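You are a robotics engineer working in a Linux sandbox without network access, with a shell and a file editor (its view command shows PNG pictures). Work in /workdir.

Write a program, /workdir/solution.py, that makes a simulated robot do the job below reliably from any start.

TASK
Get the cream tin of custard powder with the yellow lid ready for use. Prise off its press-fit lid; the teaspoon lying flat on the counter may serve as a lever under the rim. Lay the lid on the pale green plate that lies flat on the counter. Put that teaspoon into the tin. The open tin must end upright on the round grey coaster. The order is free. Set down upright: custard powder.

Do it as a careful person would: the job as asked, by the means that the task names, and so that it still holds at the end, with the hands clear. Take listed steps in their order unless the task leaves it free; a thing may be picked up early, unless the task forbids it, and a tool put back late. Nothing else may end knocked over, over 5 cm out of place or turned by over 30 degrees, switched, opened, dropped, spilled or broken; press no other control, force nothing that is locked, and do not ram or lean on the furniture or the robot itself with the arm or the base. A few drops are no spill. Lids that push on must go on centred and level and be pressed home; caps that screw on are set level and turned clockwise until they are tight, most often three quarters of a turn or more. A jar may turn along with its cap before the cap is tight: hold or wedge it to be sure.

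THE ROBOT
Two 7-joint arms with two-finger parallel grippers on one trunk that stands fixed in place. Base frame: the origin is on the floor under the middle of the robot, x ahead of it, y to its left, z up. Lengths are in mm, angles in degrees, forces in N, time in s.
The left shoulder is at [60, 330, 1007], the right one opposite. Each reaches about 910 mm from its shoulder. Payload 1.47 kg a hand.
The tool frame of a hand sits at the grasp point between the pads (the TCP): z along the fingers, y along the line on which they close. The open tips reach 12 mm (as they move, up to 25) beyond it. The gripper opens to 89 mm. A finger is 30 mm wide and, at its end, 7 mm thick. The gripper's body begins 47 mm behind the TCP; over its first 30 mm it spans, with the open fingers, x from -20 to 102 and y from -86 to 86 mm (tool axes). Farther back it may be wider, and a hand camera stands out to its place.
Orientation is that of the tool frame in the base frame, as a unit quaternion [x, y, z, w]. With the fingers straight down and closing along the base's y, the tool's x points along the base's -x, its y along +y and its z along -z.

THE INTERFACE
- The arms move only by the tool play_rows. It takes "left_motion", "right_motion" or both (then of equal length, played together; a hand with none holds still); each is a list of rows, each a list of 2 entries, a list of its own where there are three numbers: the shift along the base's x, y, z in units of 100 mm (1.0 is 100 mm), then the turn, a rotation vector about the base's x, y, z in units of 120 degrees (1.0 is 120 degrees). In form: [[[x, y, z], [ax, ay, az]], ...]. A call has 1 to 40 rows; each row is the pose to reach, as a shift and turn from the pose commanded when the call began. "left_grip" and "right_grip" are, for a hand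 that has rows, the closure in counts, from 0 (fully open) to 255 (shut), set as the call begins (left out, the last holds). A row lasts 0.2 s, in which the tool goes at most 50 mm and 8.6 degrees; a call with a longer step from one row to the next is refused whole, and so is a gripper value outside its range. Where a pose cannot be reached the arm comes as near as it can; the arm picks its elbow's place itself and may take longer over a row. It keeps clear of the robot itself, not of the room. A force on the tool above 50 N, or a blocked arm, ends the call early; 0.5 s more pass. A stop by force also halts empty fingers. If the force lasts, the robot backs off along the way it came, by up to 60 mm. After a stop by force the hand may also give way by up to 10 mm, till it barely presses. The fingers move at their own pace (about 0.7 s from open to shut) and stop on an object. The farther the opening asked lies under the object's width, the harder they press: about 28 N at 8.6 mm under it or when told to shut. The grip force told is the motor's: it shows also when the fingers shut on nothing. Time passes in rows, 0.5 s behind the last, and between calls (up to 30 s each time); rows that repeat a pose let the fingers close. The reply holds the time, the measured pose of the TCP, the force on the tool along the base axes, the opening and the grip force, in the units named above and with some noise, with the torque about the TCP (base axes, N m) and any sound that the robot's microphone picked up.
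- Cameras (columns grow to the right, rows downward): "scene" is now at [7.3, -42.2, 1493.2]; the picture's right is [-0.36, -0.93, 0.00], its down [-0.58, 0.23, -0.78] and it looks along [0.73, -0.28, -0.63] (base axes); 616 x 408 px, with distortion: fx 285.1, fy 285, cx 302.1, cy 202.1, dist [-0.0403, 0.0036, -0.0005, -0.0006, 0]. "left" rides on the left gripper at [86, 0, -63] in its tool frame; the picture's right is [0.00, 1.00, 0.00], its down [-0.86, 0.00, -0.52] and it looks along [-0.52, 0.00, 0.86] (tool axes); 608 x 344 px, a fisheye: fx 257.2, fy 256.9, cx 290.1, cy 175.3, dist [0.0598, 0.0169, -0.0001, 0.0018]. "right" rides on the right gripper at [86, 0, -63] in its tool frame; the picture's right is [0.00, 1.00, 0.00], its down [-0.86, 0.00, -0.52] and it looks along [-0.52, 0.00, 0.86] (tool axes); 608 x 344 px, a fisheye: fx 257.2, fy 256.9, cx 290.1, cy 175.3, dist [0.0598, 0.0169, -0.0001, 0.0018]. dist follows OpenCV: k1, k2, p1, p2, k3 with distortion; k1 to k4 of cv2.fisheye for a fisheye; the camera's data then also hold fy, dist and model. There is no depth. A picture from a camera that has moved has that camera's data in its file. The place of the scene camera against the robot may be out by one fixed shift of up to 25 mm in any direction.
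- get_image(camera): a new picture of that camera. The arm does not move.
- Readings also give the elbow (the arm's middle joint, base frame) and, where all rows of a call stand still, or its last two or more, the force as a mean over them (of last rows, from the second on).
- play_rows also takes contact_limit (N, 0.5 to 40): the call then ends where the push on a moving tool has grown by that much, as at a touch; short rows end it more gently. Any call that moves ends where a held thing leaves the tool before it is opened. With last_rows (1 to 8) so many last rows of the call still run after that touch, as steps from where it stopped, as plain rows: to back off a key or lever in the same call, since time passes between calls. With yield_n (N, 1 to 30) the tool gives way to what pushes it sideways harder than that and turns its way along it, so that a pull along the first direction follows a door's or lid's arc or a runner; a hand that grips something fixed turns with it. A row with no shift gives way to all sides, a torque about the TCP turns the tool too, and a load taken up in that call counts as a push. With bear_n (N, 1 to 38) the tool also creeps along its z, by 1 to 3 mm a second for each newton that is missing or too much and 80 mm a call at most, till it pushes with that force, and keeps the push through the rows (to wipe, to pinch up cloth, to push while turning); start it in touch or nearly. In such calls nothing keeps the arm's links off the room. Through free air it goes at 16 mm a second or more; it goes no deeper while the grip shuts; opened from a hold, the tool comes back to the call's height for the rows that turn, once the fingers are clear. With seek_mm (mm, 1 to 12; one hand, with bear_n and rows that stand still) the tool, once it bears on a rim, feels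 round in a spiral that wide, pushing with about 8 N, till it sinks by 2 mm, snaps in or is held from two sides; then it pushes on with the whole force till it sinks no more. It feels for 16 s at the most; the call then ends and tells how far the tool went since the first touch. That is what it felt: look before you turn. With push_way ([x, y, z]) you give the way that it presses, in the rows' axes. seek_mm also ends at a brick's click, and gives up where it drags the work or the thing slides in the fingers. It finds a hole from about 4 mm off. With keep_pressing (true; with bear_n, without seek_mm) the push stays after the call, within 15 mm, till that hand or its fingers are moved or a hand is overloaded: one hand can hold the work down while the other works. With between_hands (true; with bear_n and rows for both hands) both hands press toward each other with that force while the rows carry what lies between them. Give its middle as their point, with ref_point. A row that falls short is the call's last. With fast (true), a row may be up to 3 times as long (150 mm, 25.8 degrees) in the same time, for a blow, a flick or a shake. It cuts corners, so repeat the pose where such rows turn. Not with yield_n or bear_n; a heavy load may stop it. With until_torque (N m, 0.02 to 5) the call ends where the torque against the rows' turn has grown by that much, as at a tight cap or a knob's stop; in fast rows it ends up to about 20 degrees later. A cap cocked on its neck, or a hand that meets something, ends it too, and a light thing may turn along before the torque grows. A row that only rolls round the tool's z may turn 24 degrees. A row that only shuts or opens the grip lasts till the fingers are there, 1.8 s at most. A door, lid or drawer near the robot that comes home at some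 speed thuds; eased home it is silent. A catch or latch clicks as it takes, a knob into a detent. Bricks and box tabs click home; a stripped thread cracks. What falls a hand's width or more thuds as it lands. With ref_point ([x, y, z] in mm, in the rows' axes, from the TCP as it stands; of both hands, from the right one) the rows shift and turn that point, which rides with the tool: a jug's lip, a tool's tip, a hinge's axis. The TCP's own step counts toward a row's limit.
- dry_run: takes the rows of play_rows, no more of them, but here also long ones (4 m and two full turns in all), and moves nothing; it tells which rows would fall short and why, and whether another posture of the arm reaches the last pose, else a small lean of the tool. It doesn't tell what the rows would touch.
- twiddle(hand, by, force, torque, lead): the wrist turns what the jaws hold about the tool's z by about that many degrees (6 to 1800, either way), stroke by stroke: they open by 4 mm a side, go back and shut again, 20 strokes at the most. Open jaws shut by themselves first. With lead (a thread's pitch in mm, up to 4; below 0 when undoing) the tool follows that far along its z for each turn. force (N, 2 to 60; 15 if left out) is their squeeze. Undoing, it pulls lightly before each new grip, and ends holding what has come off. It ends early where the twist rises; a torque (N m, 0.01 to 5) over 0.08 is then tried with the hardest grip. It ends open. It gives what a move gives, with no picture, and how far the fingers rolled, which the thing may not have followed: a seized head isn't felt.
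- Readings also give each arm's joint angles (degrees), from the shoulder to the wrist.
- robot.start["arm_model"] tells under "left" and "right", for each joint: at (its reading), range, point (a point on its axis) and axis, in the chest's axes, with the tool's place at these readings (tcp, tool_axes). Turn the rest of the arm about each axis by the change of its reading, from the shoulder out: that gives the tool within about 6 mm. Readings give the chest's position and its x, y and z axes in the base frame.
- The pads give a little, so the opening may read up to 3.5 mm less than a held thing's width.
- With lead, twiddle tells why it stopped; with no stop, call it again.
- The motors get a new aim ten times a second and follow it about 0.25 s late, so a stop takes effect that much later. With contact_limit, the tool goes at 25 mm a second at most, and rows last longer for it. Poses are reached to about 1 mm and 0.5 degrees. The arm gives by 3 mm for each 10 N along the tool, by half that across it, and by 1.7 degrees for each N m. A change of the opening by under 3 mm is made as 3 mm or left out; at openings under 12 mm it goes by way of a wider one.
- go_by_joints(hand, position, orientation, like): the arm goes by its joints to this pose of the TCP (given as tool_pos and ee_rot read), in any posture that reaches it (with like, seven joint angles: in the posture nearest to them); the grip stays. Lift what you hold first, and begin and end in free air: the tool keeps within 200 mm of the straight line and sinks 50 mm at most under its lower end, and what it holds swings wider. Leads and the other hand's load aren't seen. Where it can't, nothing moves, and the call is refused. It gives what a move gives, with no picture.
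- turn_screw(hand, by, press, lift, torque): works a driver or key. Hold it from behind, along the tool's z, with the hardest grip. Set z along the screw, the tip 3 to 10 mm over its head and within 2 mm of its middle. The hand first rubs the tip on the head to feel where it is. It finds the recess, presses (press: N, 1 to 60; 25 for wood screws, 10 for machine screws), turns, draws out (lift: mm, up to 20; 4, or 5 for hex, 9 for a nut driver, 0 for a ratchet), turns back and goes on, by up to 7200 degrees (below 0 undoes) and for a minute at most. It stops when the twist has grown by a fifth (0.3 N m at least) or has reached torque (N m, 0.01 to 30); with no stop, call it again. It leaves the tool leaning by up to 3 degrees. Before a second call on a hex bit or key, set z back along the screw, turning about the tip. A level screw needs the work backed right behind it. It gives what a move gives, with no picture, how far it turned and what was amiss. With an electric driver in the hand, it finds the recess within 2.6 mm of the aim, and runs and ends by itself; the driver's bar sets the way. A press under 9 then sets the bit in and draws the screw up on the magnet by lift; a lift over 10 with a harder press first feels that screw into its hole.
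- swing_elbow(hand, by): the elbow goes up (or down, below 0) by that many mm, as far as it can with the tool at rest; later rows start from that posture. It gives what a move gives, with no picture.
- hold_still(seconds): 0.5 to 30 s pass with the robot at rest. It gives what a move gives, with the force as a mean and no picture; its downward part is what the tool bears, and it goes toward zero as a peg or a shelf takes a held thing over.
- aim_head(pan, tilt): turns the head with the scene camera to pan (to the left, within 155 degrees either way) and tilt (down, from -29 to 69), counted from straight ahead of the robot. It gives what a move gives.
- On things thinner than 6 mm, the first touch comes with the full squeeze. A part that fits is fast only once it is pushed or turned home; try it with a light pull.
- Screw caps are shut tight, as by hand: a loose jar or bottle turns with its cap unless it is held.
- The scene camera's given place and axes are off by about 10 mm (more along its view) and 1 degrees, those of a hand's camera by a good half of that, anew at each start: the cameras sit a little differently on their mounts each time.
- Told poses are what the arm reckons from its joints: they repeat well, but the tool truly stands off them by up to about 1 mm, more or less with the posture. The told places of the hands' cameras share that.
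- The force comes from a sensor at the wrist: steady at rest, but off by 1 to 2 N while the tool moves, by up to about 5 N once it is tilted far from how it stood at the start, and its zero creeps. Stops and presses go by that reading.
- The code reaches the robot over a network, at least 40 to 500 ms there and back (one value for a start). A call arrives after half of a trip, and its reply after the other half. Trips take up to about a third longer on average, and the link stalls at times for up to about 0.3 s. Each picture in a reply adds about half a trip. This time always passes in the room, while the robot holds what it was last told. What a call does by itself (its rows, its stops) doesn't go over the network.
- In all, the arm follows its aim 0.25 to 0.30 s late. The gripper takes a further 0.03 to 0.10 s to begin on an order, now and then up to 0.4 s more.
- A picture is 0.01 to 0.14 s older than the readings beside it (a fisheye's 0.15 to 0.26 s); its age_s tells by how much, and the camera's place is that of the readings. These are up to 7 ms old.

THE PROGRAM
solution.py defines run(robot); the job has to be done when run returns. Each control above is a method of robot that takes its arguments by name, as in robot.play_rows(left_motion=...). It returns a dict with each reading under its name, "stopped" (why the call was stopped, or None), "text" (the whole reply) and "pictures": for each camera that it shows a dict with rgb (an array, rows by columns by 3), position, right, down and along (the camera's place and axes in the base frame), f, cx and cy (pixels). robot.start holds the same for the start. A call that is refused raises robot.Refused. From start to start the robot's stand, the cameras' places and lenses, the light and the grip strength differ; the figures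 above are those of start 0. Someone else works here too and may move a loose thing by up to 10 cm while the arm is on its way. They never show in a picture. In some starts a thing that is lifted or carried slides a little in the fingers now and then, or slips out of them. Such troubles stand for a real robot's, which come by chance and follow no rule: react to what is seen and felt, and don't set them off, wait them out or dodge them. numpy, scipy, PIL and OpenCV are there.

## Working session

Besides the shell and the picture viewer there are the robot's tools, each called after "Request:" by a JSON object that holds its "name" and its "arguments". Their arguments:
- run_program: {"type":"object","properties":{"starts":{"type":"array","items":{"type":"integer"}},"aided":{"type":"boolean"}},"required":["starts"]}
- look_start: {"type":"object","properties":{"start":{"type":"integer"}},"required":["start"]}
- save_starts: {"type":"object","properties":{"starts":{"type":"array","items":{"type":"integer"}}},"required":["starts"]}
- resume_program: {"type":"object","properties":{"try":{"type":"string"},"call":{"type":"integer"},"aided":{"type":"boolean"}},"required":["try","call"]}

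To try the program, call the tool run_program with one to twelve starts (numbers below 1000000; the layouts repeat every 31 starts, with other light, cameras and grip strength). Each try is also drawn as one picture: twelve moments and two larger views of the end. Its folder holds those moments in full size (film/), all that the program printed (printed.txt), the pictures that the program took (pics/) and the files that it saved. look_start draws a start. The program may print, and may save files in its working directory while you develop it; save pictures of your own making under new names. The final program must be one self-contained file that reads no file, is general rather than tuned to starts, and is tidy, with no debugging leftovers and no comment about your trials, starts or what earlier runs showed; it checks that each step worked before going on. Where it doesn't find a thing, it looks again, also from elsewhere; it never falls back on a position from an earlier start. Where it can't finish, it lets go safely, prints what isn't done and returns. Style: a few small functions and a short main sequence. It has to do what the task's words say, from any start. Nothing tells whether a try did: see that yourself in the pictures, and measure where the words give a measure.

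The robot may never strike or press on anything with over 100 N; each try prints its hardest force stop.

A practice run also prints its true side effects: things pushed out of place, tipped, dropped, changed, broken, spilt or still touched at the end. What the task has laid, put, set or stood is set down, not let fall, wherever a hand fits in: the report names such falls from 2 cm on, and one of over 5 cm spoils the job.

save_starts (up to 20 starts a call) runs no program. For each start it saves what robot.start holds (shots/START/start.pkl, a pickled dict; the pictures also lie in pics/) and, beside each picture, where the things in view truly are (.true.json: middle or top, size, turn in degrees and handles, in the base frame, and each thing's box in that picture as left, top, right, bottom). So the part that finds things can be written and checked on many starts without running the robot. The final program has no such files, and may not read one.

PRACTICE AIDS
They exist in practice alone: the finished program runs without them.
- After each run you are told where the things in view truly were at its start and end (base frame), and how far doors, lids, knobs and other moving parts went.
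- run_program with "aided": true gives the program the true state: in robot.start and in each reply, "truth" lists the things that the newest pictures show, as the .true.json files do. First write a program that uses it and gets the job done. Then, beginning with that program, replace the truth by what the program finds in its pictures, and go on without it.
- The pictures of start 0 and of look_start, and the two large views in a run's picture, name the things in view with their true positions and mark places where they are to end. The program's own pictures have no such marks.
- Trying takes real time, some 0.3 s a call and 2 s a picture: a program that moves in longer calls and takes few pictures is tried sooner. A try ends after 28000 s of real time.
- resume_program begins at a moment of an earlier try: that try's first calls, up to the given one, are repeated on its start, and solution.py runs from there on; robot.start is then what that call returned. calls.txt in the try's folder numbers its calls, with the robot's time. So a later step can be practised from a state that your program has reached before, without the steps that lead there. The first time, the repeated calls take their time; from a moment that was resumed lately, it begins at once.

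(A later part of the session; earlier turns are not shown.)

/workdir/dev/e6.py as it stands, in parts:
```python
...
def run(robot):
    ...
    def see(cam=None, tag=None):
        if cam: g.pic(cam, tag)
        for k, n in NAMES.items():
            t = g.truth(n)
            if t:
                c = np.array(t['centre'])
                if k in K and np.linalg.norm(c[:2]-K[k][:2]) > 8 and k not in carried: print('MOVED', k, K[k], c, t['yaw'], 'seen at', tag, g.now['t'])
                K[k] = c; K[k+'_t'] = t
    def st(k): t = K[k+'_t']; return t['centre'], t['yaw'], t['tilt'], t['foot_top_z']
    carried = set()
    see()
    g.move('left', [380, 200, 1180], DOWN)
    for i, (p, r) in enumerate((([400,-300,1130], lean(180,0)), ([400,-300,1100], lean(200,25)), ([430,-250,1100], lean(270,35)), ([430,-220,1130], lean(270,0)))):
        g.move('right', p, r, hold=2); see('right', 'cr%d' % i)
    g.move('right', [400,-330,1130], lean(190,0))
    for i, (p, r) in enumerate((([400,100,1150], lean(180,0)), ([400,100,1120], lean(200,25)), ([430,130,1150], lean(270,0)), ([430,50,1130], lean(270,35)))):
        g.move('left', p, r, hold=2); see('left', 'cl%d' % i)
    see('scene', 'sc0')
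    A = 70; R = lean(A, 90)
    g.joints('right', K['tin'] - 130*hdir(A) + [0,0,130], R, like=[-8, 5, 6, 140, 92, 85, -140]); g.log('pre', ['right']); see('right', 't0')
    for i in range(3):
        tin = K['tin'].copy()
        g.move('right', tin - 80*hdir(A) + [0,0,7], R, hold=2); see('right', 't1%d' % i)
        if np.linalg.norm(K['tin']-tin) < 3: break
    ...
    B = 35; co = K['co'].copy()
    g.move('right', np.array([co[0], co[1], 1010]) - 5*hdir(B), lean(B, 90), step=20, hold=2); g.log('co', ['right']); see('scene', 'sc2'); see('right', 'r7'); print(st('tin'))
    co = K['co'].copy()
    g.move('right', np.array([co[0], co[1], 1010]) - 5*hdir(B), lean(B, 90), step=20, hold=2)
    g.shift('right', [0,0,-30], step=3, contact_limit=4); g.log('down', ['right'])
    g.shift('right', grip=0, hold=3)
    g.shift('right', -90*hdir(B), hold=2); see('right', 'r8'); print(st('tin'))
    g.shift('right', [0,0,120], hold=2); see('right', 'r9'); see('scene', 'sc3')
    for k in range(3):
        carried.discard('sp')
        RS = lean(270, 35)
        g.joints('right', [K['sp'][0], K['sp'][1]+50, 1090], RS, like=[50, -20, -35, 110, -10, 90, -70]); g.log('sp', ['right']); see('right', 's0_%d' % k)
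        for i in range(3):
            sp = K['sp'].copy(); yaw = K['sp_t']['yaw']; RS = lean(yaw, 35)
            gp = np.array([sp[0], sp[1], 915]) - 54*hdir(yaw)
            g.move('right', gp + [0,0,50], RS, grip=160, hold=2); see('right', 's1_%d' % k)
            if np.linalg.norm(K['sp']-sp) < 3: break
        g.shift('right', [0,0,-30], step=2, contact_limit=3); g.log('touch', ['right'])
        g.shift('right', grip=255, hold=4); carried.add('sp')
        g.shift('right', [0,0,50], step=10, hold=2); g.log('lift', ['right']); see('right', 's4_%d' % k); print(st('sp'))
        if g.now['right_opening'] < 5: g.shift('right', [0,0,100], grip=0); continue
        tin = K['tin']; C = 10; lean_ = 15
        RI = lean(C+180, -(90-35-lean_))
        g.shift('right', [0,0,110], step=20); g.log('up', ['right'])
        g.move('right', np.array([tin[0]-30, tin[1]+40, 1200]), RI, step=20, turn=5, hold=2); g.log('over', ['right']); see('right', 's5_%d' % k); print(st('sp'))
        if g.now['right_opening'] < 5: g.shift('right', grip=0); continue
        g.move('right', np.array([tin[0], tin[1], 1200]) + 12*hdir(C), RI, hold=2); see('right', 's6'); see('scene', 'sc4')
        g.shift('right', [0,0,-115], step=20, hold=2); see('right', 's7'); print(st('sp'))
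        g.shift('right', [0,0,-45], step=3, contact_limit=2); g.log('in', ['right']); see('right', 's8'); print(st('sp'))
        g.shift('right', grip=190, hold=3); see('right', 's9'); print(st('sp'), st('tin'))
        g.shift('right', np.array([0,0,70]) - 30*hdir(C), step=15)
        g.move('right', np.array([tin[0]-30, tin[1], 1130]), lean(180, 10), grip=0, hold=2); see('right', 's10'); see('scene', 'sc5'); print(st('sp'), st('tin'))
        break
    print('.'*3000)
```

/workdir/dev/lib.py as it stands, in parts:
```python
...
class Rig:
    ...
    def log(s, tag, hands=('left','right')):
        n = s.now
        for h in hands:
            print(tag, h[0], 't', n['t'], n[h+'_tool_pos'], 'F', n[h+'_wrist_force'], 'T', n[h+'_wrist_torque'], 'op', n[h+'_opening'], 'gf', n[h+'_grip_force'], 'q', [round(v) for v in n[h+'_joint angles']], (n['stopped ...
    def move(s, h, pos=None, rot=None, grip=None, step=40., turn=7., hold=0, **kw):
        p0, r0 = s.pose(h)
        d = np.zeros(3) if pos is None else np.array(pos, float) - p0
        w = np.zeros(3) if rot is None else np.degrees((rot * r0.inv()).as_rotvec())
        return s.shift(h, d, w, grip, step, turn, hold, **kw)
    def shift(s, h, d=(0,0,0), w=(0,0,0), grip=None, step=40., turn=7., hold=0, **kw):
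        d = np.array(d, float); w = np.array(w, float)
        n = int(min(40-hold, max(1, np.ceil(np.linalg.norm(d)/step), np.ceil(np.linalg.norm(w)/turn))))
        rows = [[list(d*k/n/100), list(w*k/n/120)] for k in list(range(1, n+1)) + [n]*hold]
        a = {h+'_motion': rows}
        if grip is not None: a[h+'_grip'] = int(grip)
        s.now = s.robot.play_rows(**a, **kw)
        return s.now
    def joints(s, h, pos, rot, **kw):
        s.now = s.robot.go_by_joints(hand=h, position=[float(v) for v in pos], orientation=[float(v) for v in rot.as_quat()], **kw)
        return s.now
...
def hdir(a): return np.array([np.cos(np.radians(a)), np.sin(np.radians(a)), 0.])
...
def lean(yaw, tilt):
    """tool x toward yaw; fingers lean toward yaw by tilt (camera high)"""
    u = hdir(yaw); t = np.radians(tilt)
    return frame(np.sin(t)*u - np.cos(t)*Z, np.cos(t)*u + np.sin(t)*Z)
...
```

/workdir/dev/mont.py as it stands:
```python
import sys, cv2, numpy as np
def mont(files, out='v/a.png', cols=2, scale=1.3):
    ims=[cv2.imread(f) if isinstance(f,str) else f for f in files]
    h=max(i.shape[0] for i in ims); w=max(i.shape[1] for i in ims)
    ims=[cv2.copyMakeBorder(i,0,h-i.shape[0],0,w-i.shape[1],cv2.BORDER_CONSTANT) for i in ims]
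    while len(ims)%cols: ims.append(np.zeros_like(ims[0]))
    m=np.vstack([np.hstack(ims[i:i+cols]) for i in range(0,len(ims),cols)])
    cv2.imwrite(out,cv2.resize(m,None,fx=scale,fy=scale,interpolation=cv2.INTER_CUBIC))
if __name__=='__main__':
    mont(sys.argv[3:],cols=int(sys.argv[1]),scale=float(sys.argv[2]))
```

View /workdir/v/a.png

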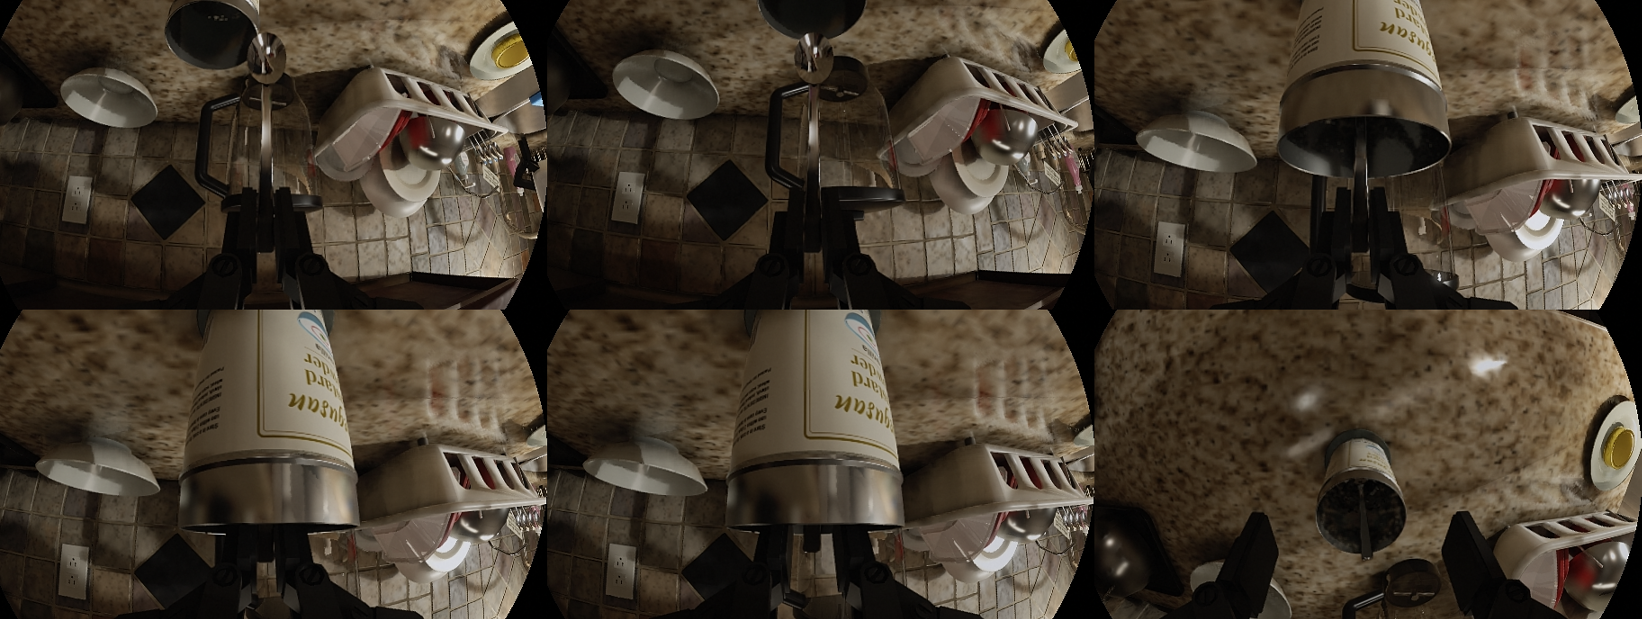

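```bash
cd /workdir; cat >> dev/lib.py <<'EOF'
import builtins
def print(*a): builtins.print(*a, file=open('log.txt', 'a'))
EOF
python3 - <<'EOF'
s=open('dev/e6.py').read()
s=s.replace("    print('.'*3000)\n","")
s=s.replace("+ 12*hdir(C)","- 4*hdir(C)")
s=s.replace("    g.move('right', [400,-330,1130], lean(190,0))\n","    g.move('right', [400,-330,1130], lean(190,0)); home = g.now['right_joint angles']\n")
s=s.replace("    for k in range(3):\n        carried.discard","    g.joints('right', [380,-330,1150], lean(190,0), like=home); g.log('home', ['right']); see('right', 'h')\n    for k in range(3):\n        carried.discard")
s=s.replace("g.joints('right', [K['sp'][0], K['sp'][1]+50, 1090], RS, like=[50, -20, -35, 110, -10, 90, -70])","g.move('right', [K['sp'][0], K['sp'][1]+50, 1090], RS, hold=2)")
s=s.replace("g.shift('right', [0,0,-45], step=3, contact_limit=2)","g.shift('right', [0,0,-45], step=2, contact_limit=2)")
open('dev/e6.py','w').write(s)
EOF
cat dev/lib.py dev/e6.py > solution.py
```

```text
(no output)
```

Request:
{"name": "run_program", "arguments": {"starts": [3,4,5,6,7,8,9,10], "aided": true}}

```text
start 3: the program ran to its end; ended at 115 s after 94 calls; force stops 0; side effects: none; picture: runs/010_start3/film.png
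truly, at the start (base frame, mm): custard powder tin middle [500.0, -100.0, 978.0], turned -90.0 degrees; lid middle [500.0, -100.0, 1035.0], turned -90.0 degrees; side plate middle [500.0, 100.0, 924.0], turned -90.0 degrees; slate coaster middle [530.0, -400.0, 918.0], turned -90.0 degrees; teaspoon middle [450.0, -240.0, 918.0], turned -90.0 degrees; dessert spoon middle [648.0, 166.0, 1008.0], turned 92.0 degrees; dessert spoon middle [663.0, 166.0, 1008.0], turned 93.0 degrees; small steel bowl middle [722.0, 42.0, 1039.0], turned -67.0 degrees; dessert spoon middle [677.0, 166.0, 1008.0], turned 93.0 degrees; dessert spoon middle [691.0, 166.0, 1008.0], turned 94.0 degrees; red beaker middle [686.0, 49.0, 968.0], turned -92.0 degrees; red box lid middle [705.0, -60.0, 991.0], turned -90.0 degrees; long red box lid middle [710.0, -84.0, 1005.0], turned -90.0 degrees; frosted food box middle [710.0, -128.0, 1005.0], turned -90.0 degrees; cream plate middle [789.0, 52.0, 1036.0], turned -90.0 degrees; white dish rack middle [750.0, 0.0, 978.0], turned -90.0 degrees
truly, at the end (base frame, mm): custard powder tin middle [530.0, -400.0, 984.0], turned -126.0 degrees; lid middle [500.0, 101.0, 929.0], turned -90.0 degrees; side plate middle [500.0, 100.0, 924.0], turned -90.0 degrees; slate coaster middle [530.0, -400.0, 918.0], turned -90.0 degrees; teaspoon middle [450.0, -240.0, 918.0], turned -90.0 degrees; dessert spoon middle [663.0, 166.0, 1008.0], turned 93.0 degrees; red beaker middle [686.0, 49.0, 968.0], turned -92.0 degrees; small steel bowl middle [722.0, 42.0, 1039.0], turned -67.0 degrees; red box lid middle [705.0, -60.0, 991.0], turned -90.0 degrees; long red box lid middle [710.0, -84.0, 1005.0], turned -90.0 degrees; white dish rack middle [750.0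, 0.0, 978.0], turned -90.0 degrees; dishwasher start button middle [302.0, -320.0, 853.0], slid to -0.0 (shut 0.0, open 3.0); cream plate middle [789.0, 52.0, 1036.0], turned -90.0 degrees; frosted food box middle [710.0, -128.0, 1005.0], turned -90.0 degrees; white plastic bowl middle [834.0, 59.0, 1050.0], turned -89.0 degrees; blender lid middle [760.0, -305.0, 1159.0], turned -98.0 degrees
truly, parts that move: blender beater turns from 0 (shut) to 360 (open) degrees: 0 at the start, 0 to 0 on the way, 0 at the end; dishwasher start button slides from 0 (shut) to 3 (open) mm: -0 at the start, -0 to -0 on the way, -0 at the end

start 4: the program ran to its end; ended at 155 s after 93 calls; force stops 0; side effects: none; picture: runs/010_start4/film.png
truly, at the start (base frame, mm): custard powder tin middle [550.0, -100.0, 978.0], turned -90.0 degrees; lid middle [550.0, -100.0, 1035.0], turned -90.0 degrees; side plate middle [550.0, 100.0, 924.0], turned -90.0 degrees; slate coaster middle [580.0, -400.0, 918.0], turned -90.0 degrees; teaspoon middle [500.0, -240.0, 918.0], turned -90.0 degrees; dishwasher power button middle [352.0, -280.0, 853.0], slid to -0.0 (shut 0.0, open 3.0); dishwasher start button middle [352.0, -320.0, 853.0], slid to -0.0 (shut 0.0, open 3.0)
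truly, at the end (base frame, mm): custard powder tin middle [582.0, -402.0, 984.0], turned -126.0 degrees; lid middle [550.0, 100.0, 929.0], turned -91.0 degrees; side plate middle [550.0, 100.0, 924.0], turned -90.0 degrees; slate coaster middle [580.0, -400.0, 918.0], turned -90.0 degrees; teaspoon middle [500.0, -240.0, 918.0], turned -90.0 degrees; dessert spoon middle [698.0, 166.0, 1008.0], turned 92.0 degrees; red beaker middle [736.0, 49.0, 968.0], turned -92.0 degrees; small steel bowl middle [772.0, 42.0, 1039.0], turned -67.0 degrees; red box lid middle [755.0, -60.0, 991.0], turned -90.0 degrees; dishwasher power button middle [352.0, -280.0, 853.0], slid to -0.0 (shut 0.0, open 3.0); dishwasher start button middle [352.0, -320.0, 853.0], slid to -0.0 (shut 0.0, open 3.0); long red box lid middle [760.0, -84.0, 1005.0], turned -90.0 degrees; white dish rack middle [800.0, 0.0, 978.0], turned -90.0 degrees; cream plate middle [839.0, 52.0, 1036.0], turned -90.0 degrees; frosted food box middle [760.0, -128.0, 1005.0], turned -90.0 degrees; white plastic bowl middle [884.0, 59.0, 1050.0], turned -89.0 degrees
truly, parts that move: dishwasher power button slides from 0 (shut) to 3 (open) mm: -0 at the start, -0 to -0 on the way, -0 at the end; dishwasher start button slides from 0 (shut) to 3 (open) mm: -0 at the start, -0 to -0 on the way, -0 at the end; blender beater turns from 0 (shut) to 360 (open) degrees: 0 at the start, 0 to 0 on the way, 0 at the end

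start 5: the program ran to its end; ended at 119 s after 94 calls; force stops 0; side effects: none; picture: runs/010_start5/film.png
truly, at the start (base frame, mm): custard powder tin middle [500.0, -50.0, 978.0], turned -90.0 degrees; lid middle [500.0, -50.0, 1035.0], turned -90.0 degrees; side plate middle [500.0, 150.0, 924.0], turned -90.0 degrees; slate coaster middle [530.0, -350.0, 918.0], turned -90.0 degrees; teaspoon middle [450.0, -190.0, 918.0], turned -90.0 degrees; dessert spoon middle [648.0, 216.0, 1008.0], turned 92.0 degrees; dessert spoon middle [663.0, 216.0, 1008.0], turned 93.0 degrees; dessert spoon middle [677.0, 216.0, 1008.0], turned 93.0 degrees; blender lid middle [760.0, -255.0, 1159.0], turned -98.0 degrees
truly, at the end (base frame, mm): custard powder tin middle [531.0, -350.0, 984.0], turned -125.0 degrees; lid middle [499.0, 150.0, 929.0], turned -90.0 degrees; side plate middle [500.0, 150.0, 924.0], turned -90.0 degrees; slate coaster middle [530.0, -350.0, 918.0], turned -90.0 degrees; teaspoon middle [450.0, -190.0, 918.0], turned -90.0 degrees; dessert spoon middle [648.0, 216.0, 1008.0], turned 92.0 degrees; dessert spoon middle [663.0, 216.0, 1008.0], turned 93.0 degrees; dessert spoon middle [677.0, 216.0, 1008.0], turned 93.0 degrees; dessert spoon middle [691.0, 216.0, 1008.0], turned 94.0 degrees; red beaker middle [686.0, 99.0, 968.0], turned -92.0 degrees; small steel bowl middle [722.0, 92.0, 1039.0], turned -67.0 degrees; red box lid middle [705.0, -10.0, 991.0], turned -90.0 degrees; long red box lid middle [710.0, -34.0, 1005.0], turned -90.0 degrees; white dish rack middle [750.0, 50.0, 978.0], turned -90.0 degrees; frosted food box middle [710.0, -78.0, 1005.0], turned -90.0 degrees; cream plate middle [789.0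, 102.0, 1036.0], turned -90.0 degrees
truly, parts that move: blender beater turns from 0 (shut) to 360 (open) degrees: 0 at the start, 0 to 0 on the way, 0 at the end

start 6: the program ran to its end; ended at 120 s after 93 calls; force stops 0; side effects: none; picture: runs/010_start6/film.png
truly, at the start (base frame, mm): custard powder tin middle [500.0, -100.0, 978.0], turned -90.0 degrees; lid middle [500.0, -100.0, 1035.0], turned -90.0 degrees; side plate middle [500.0, 100.0, 924.0], turned -90.0 degrees; slate coaster middle [530.0, -400.0, 918.0], turned -90.0 degrees; teaspoon middle [450.0, -240.0, 918.0], turned -90.0 degrees; dessert spoon middle [648.0, 166.0, 1008.0], turned 92.0 degrees; dessert spoon middle [663.0, 166.0, 1008.0], turned 93.0 degrees; dessert spoon middle [677.0, 166.0, 1008.0], turned 93.0 degrees; small steel bowl middle [722.0, 42.0, 1039.0], turned -67.0 degrees; dessert spoon middle [691.0, 166.0, 1008.0], turned 94.0 degrees; red beaker middle [686.0, 49.0, 968.0], turned -92.0 degrees; red box lid middle [705.0, -60.0, 991.0], turned -90.0 degrees; long red box lid middle [710.0, -84.0, 1005.0], turned -90.0 degrees; cream plate middle [789.0, 52.0, 1036.0], turned -90.0 degrees; frosted food box middle [710.0, -128.0, 1005.0], turned -90.0 degrees; white dish rack middle [750.0, 0.0, 978.0], turned -90.0 degrees
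truly, at the end (base frame, mm): custard powder tin middle [530.0, -399.0, 984.0], turned -125.0 degrees; lid middle [500.0, 100.0, 929.0], turned -89.0 degrees; side plate middle [500.0, 100.0, 924.0], turned -90.0 degrees; slate coaster middle [530.0, -400.0, 918.0], turned -90.0 degrees; teaspoon middle [450.0, -240.0, 918.0], turned -90.0 degrees; dessert spoon middle [648.0, 166.0, 1008.0], turned 92.0 degrees; dessert spoon middle [663.0, 166.0, 1008.0], turned 93.0 degrees; dessert spoon middle [677.0, 166.0, 1008.0], turned 93.0 degrees; dessert spoon middle [691.0, 166.0, 1008.0], turned 94.0 degrees; red beaker middle [686.0, 49.0, 968.0], turned -92.0 degrees; small steel bowl middle [722.0, 42.0, 1039.0], turned -67.0 degrees; red box lid middle [705.0, -60.0, 991.0], turned -90.0 degrees; long red box lid middle [710.0, -84.0, 1005.0], turned -90.0 degrees; white dish rack middle [750.0, 0.0, 978.0], turned -90.0 degrees; cream plate middle [789.0, 52.0, 1036.0], turned -90.0 degrees; frosted food box middle [710.0, -128.0, 1005.0], turned -90.0 degrees
truly, parts that move: blender beater turns from 0 (shut) to 360 (open) degrees: 0 at the start, 0 to 0 on the way, 0 at the end

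start 7: the program ran to its end; ended at 125 s after 93 calls; force stops 0; side effects: none; picture: runs/010_start7/film.png
truly, at the start (base frame, mm): custard powder tin middle [550.0, -100.0, 978.0], turned -90.0 degrees; lid middle [550.0, -100.0, 1035.0], turned -90.0 degrees; side plate middle [550.0, 100.0, 924.0], turned -90.0 degrees; slate coaster middle [580.0, -400.0, 918.0], turned -90.0 degrees; teaspoon middle [500.0, -240.0, 918.0], turned -90.0 degrees; dessert spoon middle [698.0, 166.0, 1008.0], turned 92.0 degrees; dessert spoon middle [713.0, 166.0, 1008.0], turned 93.0 degrees; dessert spoon middle [727.0, 166.0, 1008.0], turned 93.0 degrees; small steel bowl middle [772.0, 42.0, 1039.0], turned -67.0 degrees; dessert spoon middle [741.0, 166.0, 1008.0], turned 94.0 degrees; red beaker middle [736.0, 49.0, 968.0], turned -92.0 degrees; dishwasher power button middle [352.0, -280.0, 853.0], slid to -0.0 (shut 0.0, open 3.0); red box lid middle [755.0, -60.0, 991.0], turned -90.0 degrees; long red box lid middle [760.0, -84.0, 1005.0], turned -90.0 degrees; frosted food box middle [760.0, -128.0, 1005.0], turned -90.0 degrees; cream plate middle [839.0, 52.0, 1036.0], turned -90.0 degrees
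truly, at the end (base frame, mm): custard powder tin middle [580.0, -400.0, 984.0], turned -128.0 degrees; lid middle [550.0, 99.0, 929.0], turned -96.0 degrees; side plate middle [550.0, 100.0, 924.0], turned -90.0 degrees; slate coaster middle [580.0, -400.0, 918.0], turned -90.0 degrees; teaspoon middle [500.0, -240.0, 918.0], turned -90.0 degrees; dessert spoon middle [698.0, 166.0, 1008.0], turned 92.0 degrees; dessert spoon middle [713.0, 166.0, 1008.0], turned 93.0 degrees; dessert spoon middle [727.0, 166.0, 1008.0], turned 93.0 degrees; dessert spoon middle [741.0, 166.0, 1008.0], turned 94.0 degrees; red beaker middle [736.0, 49.0, 968.0], turned -92.0 degrees; small steel bowl middle [772.0, 42.0, 1039.0], turned -67.0 degrees; red box lid middle [755.0, -60.0, 991.0], turned -90.0 degrees; long red box lid middle [760.0, -84.0, 1005.0], turned -90.0 degrees; white dish rack middle [800.0, 0.0, 978.0], turned -90.0 degrees; cream plate middle [839.0, 52.0, 1036.0], turned -90.0 degrees; frosted food box middle [760.0, -128.0, 1005.0], turned -90.0 degrees
truly, parts that move: dishwasher power button slides from 0 (shut) to 3 (open) mm: -0 at the start, -0 to -0 on the way, -0 at the end; blender beater turns from 0 (shut) to 360 (open) degrees: 0 at the start, 0 to 0 on the way, 0 at the end

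start 8: the program ran to its end; ended at 109 s after 91 calls; force stops 0; side effects: none; picture: runs/010_start8/film.png
truly, at the start (base frame, mm): custard powder tin middle [500.0, -50.0, 978.0], turned -90.0 degrees; lid middle [500.0, -50.0, 1035.0], turned -90.0 degrees; side plate middle [500.0, 150.0, 924.0], turned -90.0 degrees; slate coaster middle [530.0, -350.0, 918.0], turned -90.0 degrees; teaspoon middle [450.0, -190.0, 918.0], turned -90.0 degrees; dishwasher power button middle [303.0, -230.0, 853.0], slid to -0.0 (shut 0.0, open 3.0); dishwasher start button middle [303.0, -270.0, 853.0], slid to -0.0 (shut 0.0, open 3.0); blender lid middle [760.0, -255.0, 1159.0], turned -98.0 degrees; dessert spoon middle [648.0, 216.0, 1008.0], turned 92.0 degrees; frosted food box middle [710.0, -78.0, 1005.0], turned -90.0 degrees
truly, at the end (base frame, mm): custard powder tin middle [530.0, -350.0, 984.0], turned -125.0 degrees; lid middle [501.0, 150.0, 929.0], turned -90.0 degrees; side plate middle [500.0, 150.0, 924.0], turned -90.0 degrees; slate coaster middle [530.0, -350.0, 918.0], turned -90.0 degrees; teaspoon middle [450.0, -190.0, 918.0], turned -90.0 degrees; dessert spoon middle [648.0, 216.0, 1008.0], turned 92.0 degrees; dessert spoon middle [662.0, 216.0, 1008.0], turned 93.0 degrees; dessert spoon middle [677.0, 216.0, 1008.0], turned 93.0 degrees; dessert spoon middle [691.0, 216.0, 1008.0], turned 94.0 degrees; red beaker middle [686.0, 99.0, 968.0], turned -92.0 degrees; small steel bowl middle [722.0, 92.0, 1039.0], turned -67.0 degrees; dishwasher power button middle [303.0, -230.0, 853.0], slid to -0.0 (shut 0.0, open 3.0); red box lid middle [705.0, -10.0, 991.0], turned -90.0 degrees; dishwasher start button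 middle [303.0, -270.0, 853.0], slid to -0.0 (shut 0.0, open 3.0); long red box lid middle [710.0, -34.0, 1005.0], turned -90.0 degrees; white dish rack middle [750.0, 50.0, 978.0], turned -90.0 degrees
truly, parts that move: dishwasher power button slides from 0 (shut) to 3 (open) mm: -0 at the start, -0 to -0 on the way, -0 at the end; dishwasher start button slides from 0 (shut) to 3 (open) mm: -0 at the start, -0 to -0 on the way, -0 at the end; blender beater turns from 0 (shut) to 360 (open) degrees: 0 at the start, 0 to 0 on the way, 0 at the end

start 9: the program ran to its end; ended at 110 s after 92 calls; force stops 0; side effects: none; picture: runs/010_start9/film.png
truly, at the start (base frame, mm): custard powder tin middle [500.0, -100.0, 978.0], turned -90.0 degrees; lid middle [500.0, -100.0, 1035.0], turned -90.0 degrees; side plate middle [500.0, 100.0, 924.0], turned -90.0 degrees; slate coaster middle [530.0, -400.0, 918.0], turned -90.0 degrees; teaspoon middle [450.0, -240.0, 918.0], turned -90.0 degrees; dishwasher power button middle [303.0, -280.0, 853.0], slid to -0.0 (shut 0.0, open 3.0); dishwasher start button middle [303.0, -320.0, 853.0], slid to -0.0 (shut 0.0, open 3.0); dessert spoon middle [648.0, 166.0, 1008.0], turned 92.0 degrees; dessert spoon middle [662.0, 166.0, 1008.0], turned 93.0 degrees; dessert spoon middle [677.0, 166.0, 1008.0], turned 93.0 degrees
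truly, at the end (base frame, mm): custard powder tin middle [530.0, -399.0, 984.0], turned -125.0 degrees; lid middle [501.0, 100.0, 929.0], turned -90.0 degrees; side plate middle [500.0, 100.0, 924.0], turned -90.0 degrees; slate coaster middle [530.0, -400.0, 918.0], turned -90.0 degrees; teaspoon middle [450.0, -240.0, 918.0], turned -90.0 degrees; dessert spoon middle [662.0, 166.0, 1008.0], turned 93.0 degrees; dessert spoon middle [691.0, 166.0, 1008.0], turned 94.0 degrees; red beaker middle [686.0, 49.0, 968.0], turned -92.0 degrees; small steel bowl middle [722.0, 42.0, 1039.0], turned -67.0 degrees; dishwasher power button middle [303.0, -280.0, 853.0], slid to -0.0 (shut 0.0, open 3.0); red box lid middle [705.0, -60.0, 991.0], turned -90.0 degrees; dishwasher start button middle [303.0, -320.0, 853.0], slid to -0.0 (shut 0.0, open 3.0); long red box lid middle [710.0, -84.0, 1005.0], turned -90.0 degrees; white dish rack middle [750.0, 0.0, 978.0], turned -90.0 degrees; frosted food box middle [710.0, -128.0, 1005.0], turned -90.0 degrees; cream plate middle [789.0, 52.0, 1036.0], turned -90.0 degrees
truly, parts that move: dishwasher power button slides from 0 (shut) to 3 (open) mm: -0 at the start, -0 to -0 on the way, -0 at the end; dishwasher start button slides from 0 (shut) to 3 (open) mm: -0 at the start, -0 to -0 on the way, -0 at the end; blender beater turns from 0 (shut) to 360 (open) degrees: 0 at the start, 0 to 0 on the way, 0 at the end

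start 10: the program ran to its end; ended at 126 s after 94 calls; force stops 0; side effects: none; picture: runs/010_start10/film.png
truly, at the start (base frame, mm): custard powder tin middle [550.0, -100.0, 978.0], turned -90.0 degrees; lid middle [550.0, -100.0, 1035.0], turned -90.0 degrees; side plate middle [550.0, 100.0, 924.0], turned -90.0 degrees; slate coaster middle [580.0, -400.0, 918.0], turned -90.0 degrees; teaspoon middle [500.0, -240.0, 918.0], turned -90.0 degrees; dessert spoon middle [698.0, 166.0, 1008.0], turned 92.0 degrees; dessert spoon middle [713.0, 166.0, 1008.0], turned 93.0 degrees; dessert spoon middle [727.0, 166.0, 1008.0], turned 93.0 degrees; dessert spoon middle [741.0, 166.0, 1008.0], turned 94.0 degrees; small steel bowl middle [772.0, 42.0, 1039.0], turned -67.0 degrees; red beaker middle [736.0, 49.0, 968.0], turned -92.0 degrees
truly, at the end (base frame, mm): custard powder tin middle [580.0, -400.0, 984.0], turned -126.0 degrees; lid middle [550.0, 101.0, 929.0], turned -90.0 degrees; side plate middle [550.0, 100.0, 924.0], turned -90.0 degrees; slate coaster middle [580.0, -400.0, 918.0], turned -90.0 degrees; teaspoon middle [500.0, -240.0, 918.0], turned -90.0 degrees; dessert spoon middle [698.0, 166.0, 1008.0], turned 92.0 degrees; dessert spoon middle [713.0, 166.0, 1008.0], turned 93.0 degrees; dessert spoon middle [727.0, 166.0, 1008.0], turned 93.0 degrees; red beaker middle [736.0, 49.0, 968.0], turned -92.0 degrees; small steel bowl middle [772.0, 42.0, 1039.0], turned -67.0 degrees; red box lid middle [755.0, -60.0, 991.0], turned -90.0 degrees; long red box lid middle [760.0, -84.0, 1005.0], turned -90.0 degrees; white dish rack middle [800.0, 0.0, 978.0], turned -90.0 degrees; cream plate middle [839.0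, 52.0, 1036.0], turned -90.0 degrees; frosted food box middle [760.0, -128.0, 1005.0], turned -90.0 degrees; white plastic bowl middle [884.0, 59.0, 1050.0], turned -89.0 degrees
truly, parts that move: blender beater turns from 0 (shut) to 360 (open) degrees: 0 at the start, 0 to 0 on the way, 0 at the end
```

```bash
cd /workdir; for s in 3 4 5 6 7 8 9 10; do echo "== $s"; grep -E 'MOVED|PULL|lift -?[0-9]' runs/010_start$s/log.txt | sed -e 's/T \[[^]]*\]//; s/q \[[^]]*\]//; s/\.0\b//g' | cut -c1-260; done; tail -12 runs/010_start3/log.txt | sed -e 's/T \[[^]]*\]//; s/\.0\b//g'
```

```text
== 3
PULL [(-2.2, 85.7), (-5.4, 85.7), (-8.2, 85.7), (-11.2, 85.7), (-12.9, 85.7), (-14.5, 85.7), (3.1, 85.7)] None pop
lift -0.3 r t 64.1 [498.2, -104.8, 1010.1] F [0.6, 0.4, -2.1]  op 77 gf 27.5   
== 4
PULL [(-4, 85.3), (-6.5, 85.3), (-8.6, 85.3), (-11.5, 85.3), (-12.4, 85.3), (1.5, 85.3)] None pop
lift -0.6 r t 85.8 [547.9, -105, 1010.3] F [0.3, 1.1, -3.4]  op 77.1 gf 27.7   
== 5
PULL [(-4.6, 85.5), (-7.1, 85.5), (-9.3, 85.5), (-11.4, 85.5), (-12.6, 85.5), (-13.9, 85.5), (1.7, 85.5)] None pop
lift -0.1 r t 66.3 [497.9, -54.8, 1009.4] F [-0.3, 0.4, -2]  op 77.2 gf 27.8   
== 6
PULL [(-1.8, 85.7), (-5.6, 85.7), (-7.7, 85.7), (-10.1, 85.7), (-11.7, 85.7), (0.1, 85.7)] None pop
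lift -1.1 r t 65.1 [497.8, -105.4, 1009.2] F [1, -0.6, -2.8]  op 77.3 gf 28.5   
== 7
PULL [(-2, 85.7), (-5.2, 85.7), (-7.9, 85.7), (-10.1, 85.7), (-11.2, 85.7), (0.1, 85.7)] None pop
lift 0 r t 69.1 [547.9, -105, 1009.8] F [0.5, -0.4, -1.6]  op 77 gf 28.1   
== 8
PULL [(-3.6, 85.5), (-7, 85.5), (-9.2, 85.5), (-0.4, 85.5)] None pop
lift 1.6 r t 59 [498.2, -55.4, 1010.2] F [0.2, 0.2, -2.4]  op 77.1 gf 28   
== 9
PULL [(-2.4, 85.6), (-5.6, 85.6), (-8, 85.6), (-9.9, 85.6), (2.9, 85.6)] None pop
lift -1.3 r t 58.6 [497.7, -105.1, 1009.9] F [0.2, 0, -3.1]  op 77.2 gf 28   
== 10
PULL [(-3.8, 85.8), (-6.2, 85.8), (-8.8, 85.8), (-10.9, 85.8), (-12.5, 85.8), (-14.5, 85.8), (-0.6, 85.8)] None pop
lift 0.8 r t 68.5 [548.4, -104.9, 1010.6] F [0.1, 0.4, -2.5]  op 77.3 gf 28.4   
sp r t 83.8 [435.8, -217.3, 1101] F [-0.4, 0.2, -0.3]  op 88.9 gf 0.1 q [156, -73, -51, 91, -70, 156, -175]  
touch r t 89 [435.9, -216.8, 1067.4] F [-0.3, 0.1, 0]  op 32.8 gf 0 q [154, -78, -52, 96, -71, 154, -173]  
lift r t 92.2 [436, -217, 1097.5] F [-0.4, 0, -0.4]  op 0 gf 22.9 q [156, -73, -51, 91, -70, 156, -176]  
([450, -240, 918], -90, 0, [915, 921])
sp r t 94.7 [436, -216.9, 1097.3] F [-0.5, 0.3, -0.2]  op 88.9 gf 0 q [156, -73, -51, 91, -70, 156, -176]  
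touch r t 99.9 [435.8, -216.6, 1066] F [0, 0, -0.1]  op 33.1 gf 0.1 q [154, -78, -52, 97, -71, 154, -174]  
lift r t 103.3 [435.7, -216.3, 1096] F [-0.3, -0.3, -0.1]  op 0 gf 21.8 q [156, -74, -51, 92, -71, 156, -176]  
([450, -240, 918], -90, 0, [915, 921])
sp r t 105 [435.8, -216.4, 1096] F [-0.4, 0, -0.3]  op 88.9 gf 0.1 q [156, -74, -51, 92, -71, 156, -176]  
touch r t 110.2 [435.4, -216.1, 1064.7] F [-0.6, 0.3, 0.1]  op 32.8 gf 0.2 q [154, -78, -52, 97, -71, 154, -173]  
lift r t 113.7 [435.4, -216, 1095] F [-0.2, 0.2, 0]  op 0 gf 22.4 q [156, -74, -51, 92, -70, 156, -175]  
([450, -240, 918], -90, 0, [915, 921])
```

```bash
cd /workdir; grep -hE '^(home|pre)' runs/010_start{3,4,5}/log.txt | sed -e 's/F \[.*gf//'; cat >> dev/e7.py <<'EOF'
EOF
python3 - <<'EOF'
import pickle
for n in ('cr0','cr1','cr2','cr3','cl0','cl1','cl2','cl3','r9','h'):
    d=pickle.load(open(f'/workdir/runs/010_start3/p_{n}.pkl','rb')); h='left' if n[1:2]=='l' else 'right'
    print(n,d[h+'_tool_pos'],d[h+'_joint angles'],d[h+'_elbow'])
EOF
```

```text
pre r t 26.1 [456.0, -223.1, 1107.4]  0.0 q [-17, -18, -4, 146, 88, 91, -128]  
home r t 80.9 [380.7, -329.7, 1150.1]  0.1 q [114, -75, -36, 105, -50, 133, -126]  
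pre r t 34.6 [504.5, -222.6, 1108.1]  0.0 q [-15, -10, -4, 138, 90, 89, -128]  
home r t 109.0 [380.4, -330.2, 1150.1]  0.0 q [113, -74, -36, 106, -50, 133, -127]  
pre r t 26.1 [456.2, -172.8, 1107.2]  0.0 q [-8, -22, -3, 149, 94, 82, -128]  
home r t 83.6 [380.7, -330.5, 1150.2]  0.0 q [114, -75, -35, 105, -50, 134, -126]  
cr0 [400.4, -300.6, 1130.0] [47.3, -30.2, -29.5, 113.7, -14.4, 93.2, -159.5] [5.8, -426.9, 1282.9]
cr1 [399.8, -299.9, 1100.7] [91.6, -20.2, -69.0, 98.4, -16.7, 113.9, -175.4] [110.8, -412.1, 1287.9]
cr2 [422.2, -262.0, 1099.2] [147.7, -71.3, -52.7, 93.4, -63.2, 156.1, -175.3] [307.8, -436.9, 1130.9]
cr3 [423.1, -260.6, 1100.6] [148.4, -72.6, -51.0, 93.3, -64.0, 156.6, -175.6] [311.0, -435.9, 1126.1]
cl0 [400.1, 100.0, 1149.4] [18.9, -11.3, 12.9, 98.6, 2.5, 92.4, -148.3] [49.0, 321.0, 1304.1]
cl1 [400.5, 99.9, 1121.0] [14.8, 2.1, 8.5, 89.4, 17.4, 106.6, -134.1] [117.8, 307.0, 1298.0]
cl2 [430.4, 129.4, 1149.7] [13.0, -9.3, 13.6, 96.6, 2.1, 92.4, -63.5] [60.0, 317.0, 1303.9]
cl3 [429.9, 51.0, 1130.0] [15.2, -16.0, 6.2, 115.3, 36.3, 70.4, -77.8] [29.0, 332.0, 1303.0]
r9 [452.3, -454.2, 1111.5] [-31.8, -22.6, -19.6, 147.8, 87.2, 81.4, -126.4] [-6.0, -309.9, 1296.9]
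h [380.7, -329.7, 1150.1] [114.2, -74.6, -35.5, 105.4, -50.4, 133.4, -126.1] [199.0, -565.0, 1125.9]
```

```bash
cd /workdir; cd runs/010_start7; python3 -c "
import sys; sys.path.insert(0,'/workdir/dev')
from mont import mont
mont(['p_%s.png'%n for n in 'sc1 sc2 sc3 cr0 t0 t10 r8 r9 l9'.split()],'/workdir/v/a.png',3,0.85)"
```

```text
(no output)
```

View /workdir/v/a.png

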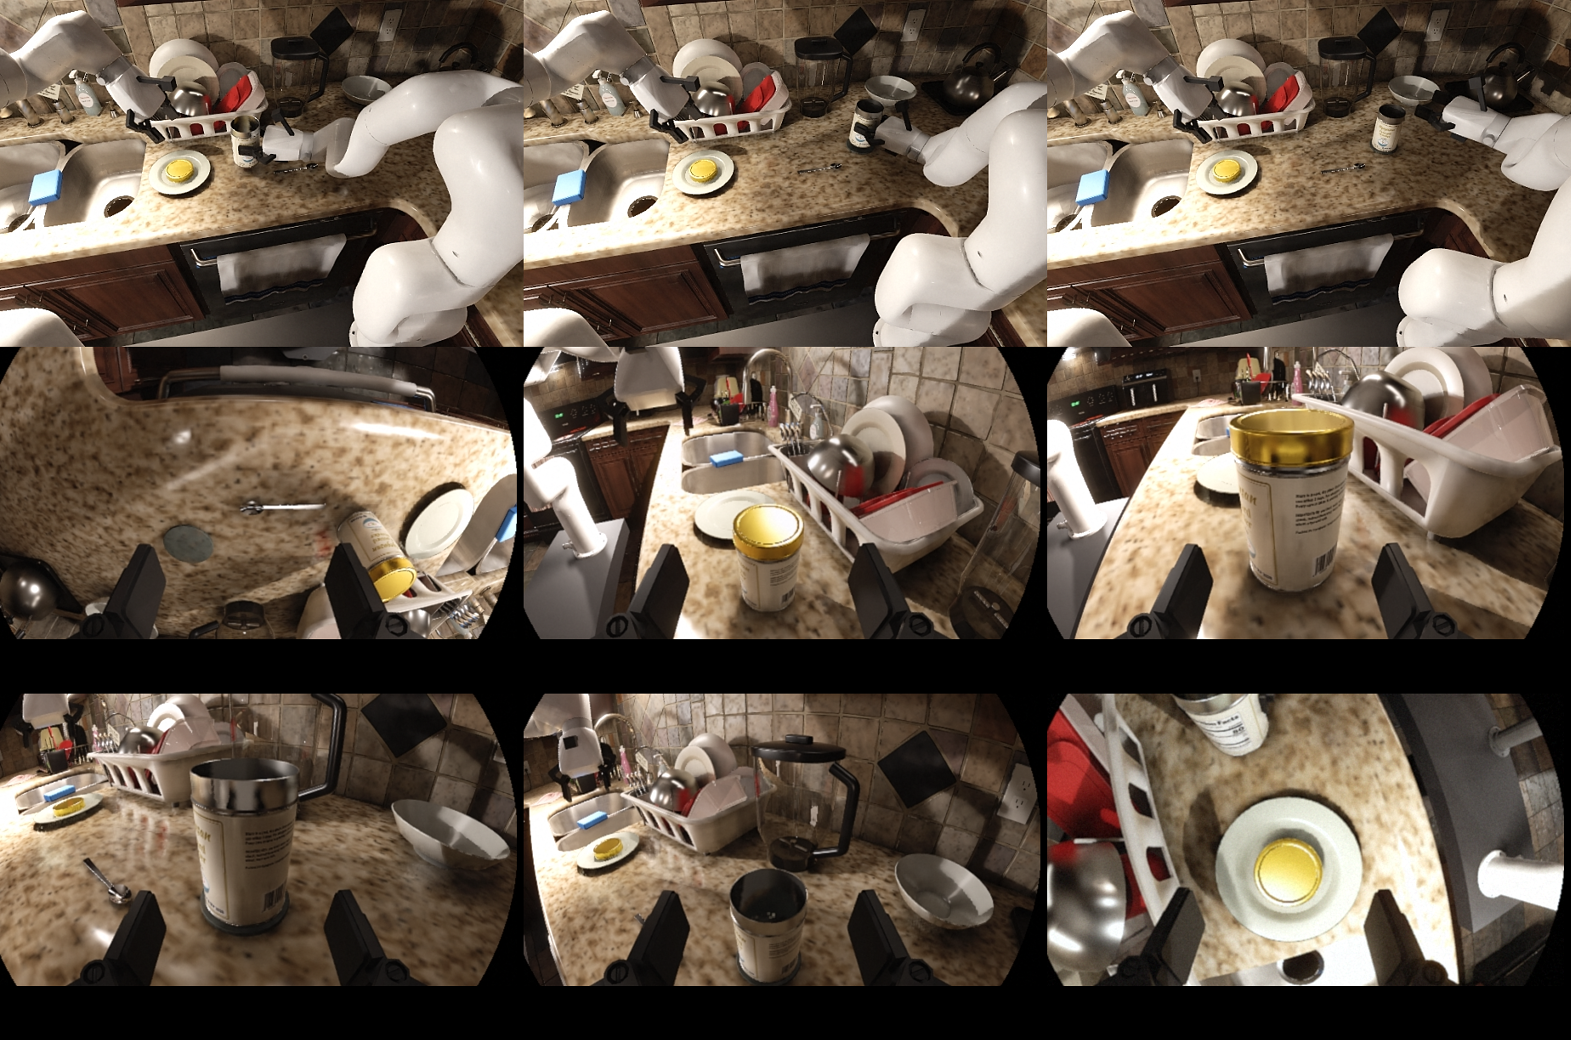

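```bash
cd /workdir; ls runs/010_start7/pics | head -4; cat > dev/vis.py <<'EOF'
import cv2
import numpy as np
from scipy.optimize import least_squares
from scipy.spatial.transform import Rotation

class View:
    """One picture of a hand camera, with the camera's mounting error taken out."""
    ANGLES = np.linspace(0, 1.45, 600)

    def __init__(self, picture, mount=np.zeros(6)):
        self.picture = picture
        axes = np.c_[picture["right"], picture["down"], picture["along"]]
        self.place = picture["position"] + axes @ mount[:3]
        self.axes = axes @ Rotation.from_rotvec(mount[3:], degrees=True).as_matrix()
        self.focal = np.array([picture["f"], picture["fy"]])
        self.centre = np.array([picture["cx"], picture["cy"]])
        self.radii = self.ANGLES * np.polyval([*picture["dist"][::-1], 1], self.ANGLES ** 2)

    def pixels(self, points):
        local = (points - self.place) @ self.axes
        off = np.maximum(np.linalg.norm(local[..., :2], axis=-1), 1e-6)
        radius = np.interp(np.arctan2(off, local[..., 2]), self.ANGLES, self.radii)
        return local[..., :2] * (radius / off)[..., None] * self.focal + self.centre

    def points(self, pixels, z):
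        flat = (pixels - self.centre) / self.focal
        radius = np.maximum(np.linalg.norm(flat, axis=-1), 1e-6)
        angle = np.interp(radius, self.radii, self.ANGLES)
        rays = np.c_[flat * (np.sin(angle) / radius)[:, None], np.cos(angle)] @ self.axes.T
        return self.place + rays * ((z - self.place[2]) / rays[:, 2])[:, None]

    def sample(self, image, points):
        at = self.pixels(points).astype(np.float32)
        return cv2.remap(image, at[..., 0], at[..., 1], cv2.INTER_LINEAR, borderValue=(np.nan,) * 4)

def grid(low, high, z, step):
    x, y = np.meshgrid(np.arange(low[0], high[0], step), np.arange(low[1], high[1], step), indexing="ij")
    return np.dstack([x, y, np.full(x.shape, float(z))])

def texture(view, plane):
    grey = np.log(view.picture["rgb"].astype(np.float32).mean(2) + 10)
    flat = view.sample(grey, plane)
    known = np.isfinite(flat)
    flat = np.where(known, flat, np.nanmean(flat))
    return np.where(known, cv2.GaussianBlur(flat, (0, 0), 1) - cv2.GaussianBlur(flat, (0, 0), 4), 0)

def matches(one, two, plane, half=12, reach=16):
    a, b = texture(one, plane), texture(two, plane)
    step = plane[1, 0, 0] - plane[0, 0, 0]
    wide = half + reach
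    pairs = []
    for i in range(wide, a.shape[0] - wide, half + 4):
        for j in range(wide, a.shape[1] - wide, half + 4):
            patch = a[i - half:i + half + 1, j - half:j + half + 1]
            if not patch.all(): continue
            fit = cv2.matchTemplate(b[i - wide:i + wide + 1, j - wide:j + wide + 1], patch, cv2.TM_CCOEFF_NORMED)
            k, m = np.unravel_index(fit.argmax(), fit.shape)
            if fit[k, m] > 0.7 and 0 < min(k, m) and max(k, m) < 2 * reach:
                shift = [k - reach + peak(fit[k - 1:k + 2, m]), m - reach + peak(fit[k, m - 1:m + 2]), 0]
                pairs.append((plane[i, j], plane[i, j] + step * np.array(shift)))
    pairs = np.array(pairs).reshape(-1, 2, 3)
    return one.pixels(pairs[:, 0]), two.pixels(pairs[:, 1])

def peak(v):
    return 0.5 * (v[0] - v[2]) / min(v[0] - 2 * v[1] + v[2], -1e-9)

def calibrate(pictures, low, high, z0=915.):
    guess = np.r_[np.zeros(6), z0]
    for reach in (16, 4):
        views = [View(p, guess[:6]) for p in pictures]
        plane = grid(low, high, guess[6], 1.5)
        pairs = [(i, j, *matches(views[i], views[j], plane, reach=reach)) for j in range(len(views)) for i in range(j)]
        def misfit(v):
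            views = [View(p, v[:6]) for p in pictures]
            return np.concatenate([(views[i].points(a, v[6]) - views[j].points(b, v[6]))[:, :2].ravel() for i, j, a, b in pairs])
        for loss, scale in (("soft_l1", 1.0), ("cauchy", 0.4)):
            fit = least_squares(misfit, guess, loss=loss, f_scale=scale)
            guess = fit.x
    return guess, [len(p[2]) for p in pairs], np.median(np.abs(fit.fun))
EOF
cat > dev/t1.py <<'EOF'
import sys, pickle, glob, time; sys.path.insert(0,'dev')
from vis import *
np.set_printoptions(precision=2, suppress=True, linewidth=150)
for d in sorted(glob.glob('runs/009*')+glob.glob('runs/010*')):
    for h,lo,hi in (('left',(290,-300),(680,300)),('right',(290,-600),(680,0))):
        P=[pickle.load(open(f'{d}/p_c{h[0]}{i}.pkl','rb'))['pictures'][h] for i in range(4)]
        t=time.time(); print(d[5:],h[0],*calibrate(P,lo,hi),round(time.time()-t,1))
EOF
python3 dev/t1.py
```

```text
000_left.json
000_left.png
000_right.json
000_right.png
009_start1 l [  3.89  -1.52  -8.57   0.63   0.54  -0.66 914.06] [208, 90, 82, 170, 151, 77] 0.3427010773962671 1.0
009_start1 r [ -1.71   4.95  -3.94   0.83   0.03   0.27 919.17] [164, 109, 76, 109, 71, 187] 0.41610078512587734 1.2
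009_start2 l [ -3.91   2.16   1.66   0.08  -0.45  -0.01 914.74] [230, 110, 99, 167, 153, 80] 0.29234611528619325 1.0
009_start2 r [  1.53  -2.41  -7.32   0.02  -0.16  -0.07 914.57] [196, 137, 81, 135, 77, 175] 0.1871496885992201 0.9
010_start10 l [  0.21   2.79  -2.69   0.03  -0.07   0.09 914.17] [198, 83, 78, 150, 128, 70] 0.3046520184598762 1.0
010_start10 r [  0.16  -0.61 -12.64   0.42  -0.79   0.07 915.37] [157, 103, 68, 102, 69, 215] 0.33507131855500916 1.0
010_start3 l [  2.81   5.17  -0.61  -0.21   0.26  -0.41 916.05] [212, 93, 101, 145, 148, 73] 0.35757838588767754 1.1
010_start3 r [  4.86   2.38  -0.57  -0.51  -1.07  -0.04 919.41] [192, 135, 96, 133, 85, 180] 0.3038372186577476 1.0
010_start4 l [  6.94   4.62   7.07  -0.07   0.07   0.59 914.74] [206, 83, 74, 156, 137, 67] 0.306327312781832 0.9
010_start4 r [  0.15  -5.25  -3.14   0.38   0.19  -0.84 904.55] [182, 117, 61, 118, 64, 258] 0.14500896066547853 1.0
010_start5 l [  0.22   4.95  -7.67   1.18  -0.48  -0.17 916.47] [227, 110, 96, 178, 164, 77] 0.2780035949793076 1.0
010_start5 r [  1.96   2.01   7.76   0.05   0.18  -0.03 913.56] [192, 139, 100, 150, 105, 220] 0.23716638625069209 1.0
010_start6 l [  1.55  -6.89   0.76  -0.06  -0.31   0.24 917.12] [208, 90, 86, 149, 141, 80] 0.43831722444537036 1.0
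010_start6 r [  3.18   2.06  10.08   0.25   0.26   0.49 917.22] [190, 148, 94, 154, 95, 235] 0.2822185229349259 0.9
010_start7 l [  5.75   0.78   1.25  -0.2    0.24  -0.22 912.79] [209, 89, 84, 167, 153, 69] 0.45806083913484485 1.0
010_start7 r [  1.98   0.1   -0.13   0.02   0.24   0.33 916.66] [171, 119, 77, 120, 80, 249] 0.3089245189118799 1.0
010_start8 l [ -4.68   4.93  -9.18  -0.19   0.14  -0.57 915.13] [229, 110, 103, 162, 158, 85] 0.34113442345795875 1.0
010_start8 r [ -3.95  -1.33  -2.55   0.2    0.26   0.75 913.06] [197, 135, 86, 138, 88, 264] 0.20960948623221043 1.0
010_start9 l [ -4.15  -7.12  -3.18  -0.1    0.64  -0.32 915.3 ] [224, 85, 82, 154, 147, 83] 0.3373891905505957 0.9
010_start9 r [  4.74  -3.44  -6.93   0.12   0.04  -0.31 914.08] [197, 129, 83, 128, 83, 161] 0.4898416658608653 1.2
```

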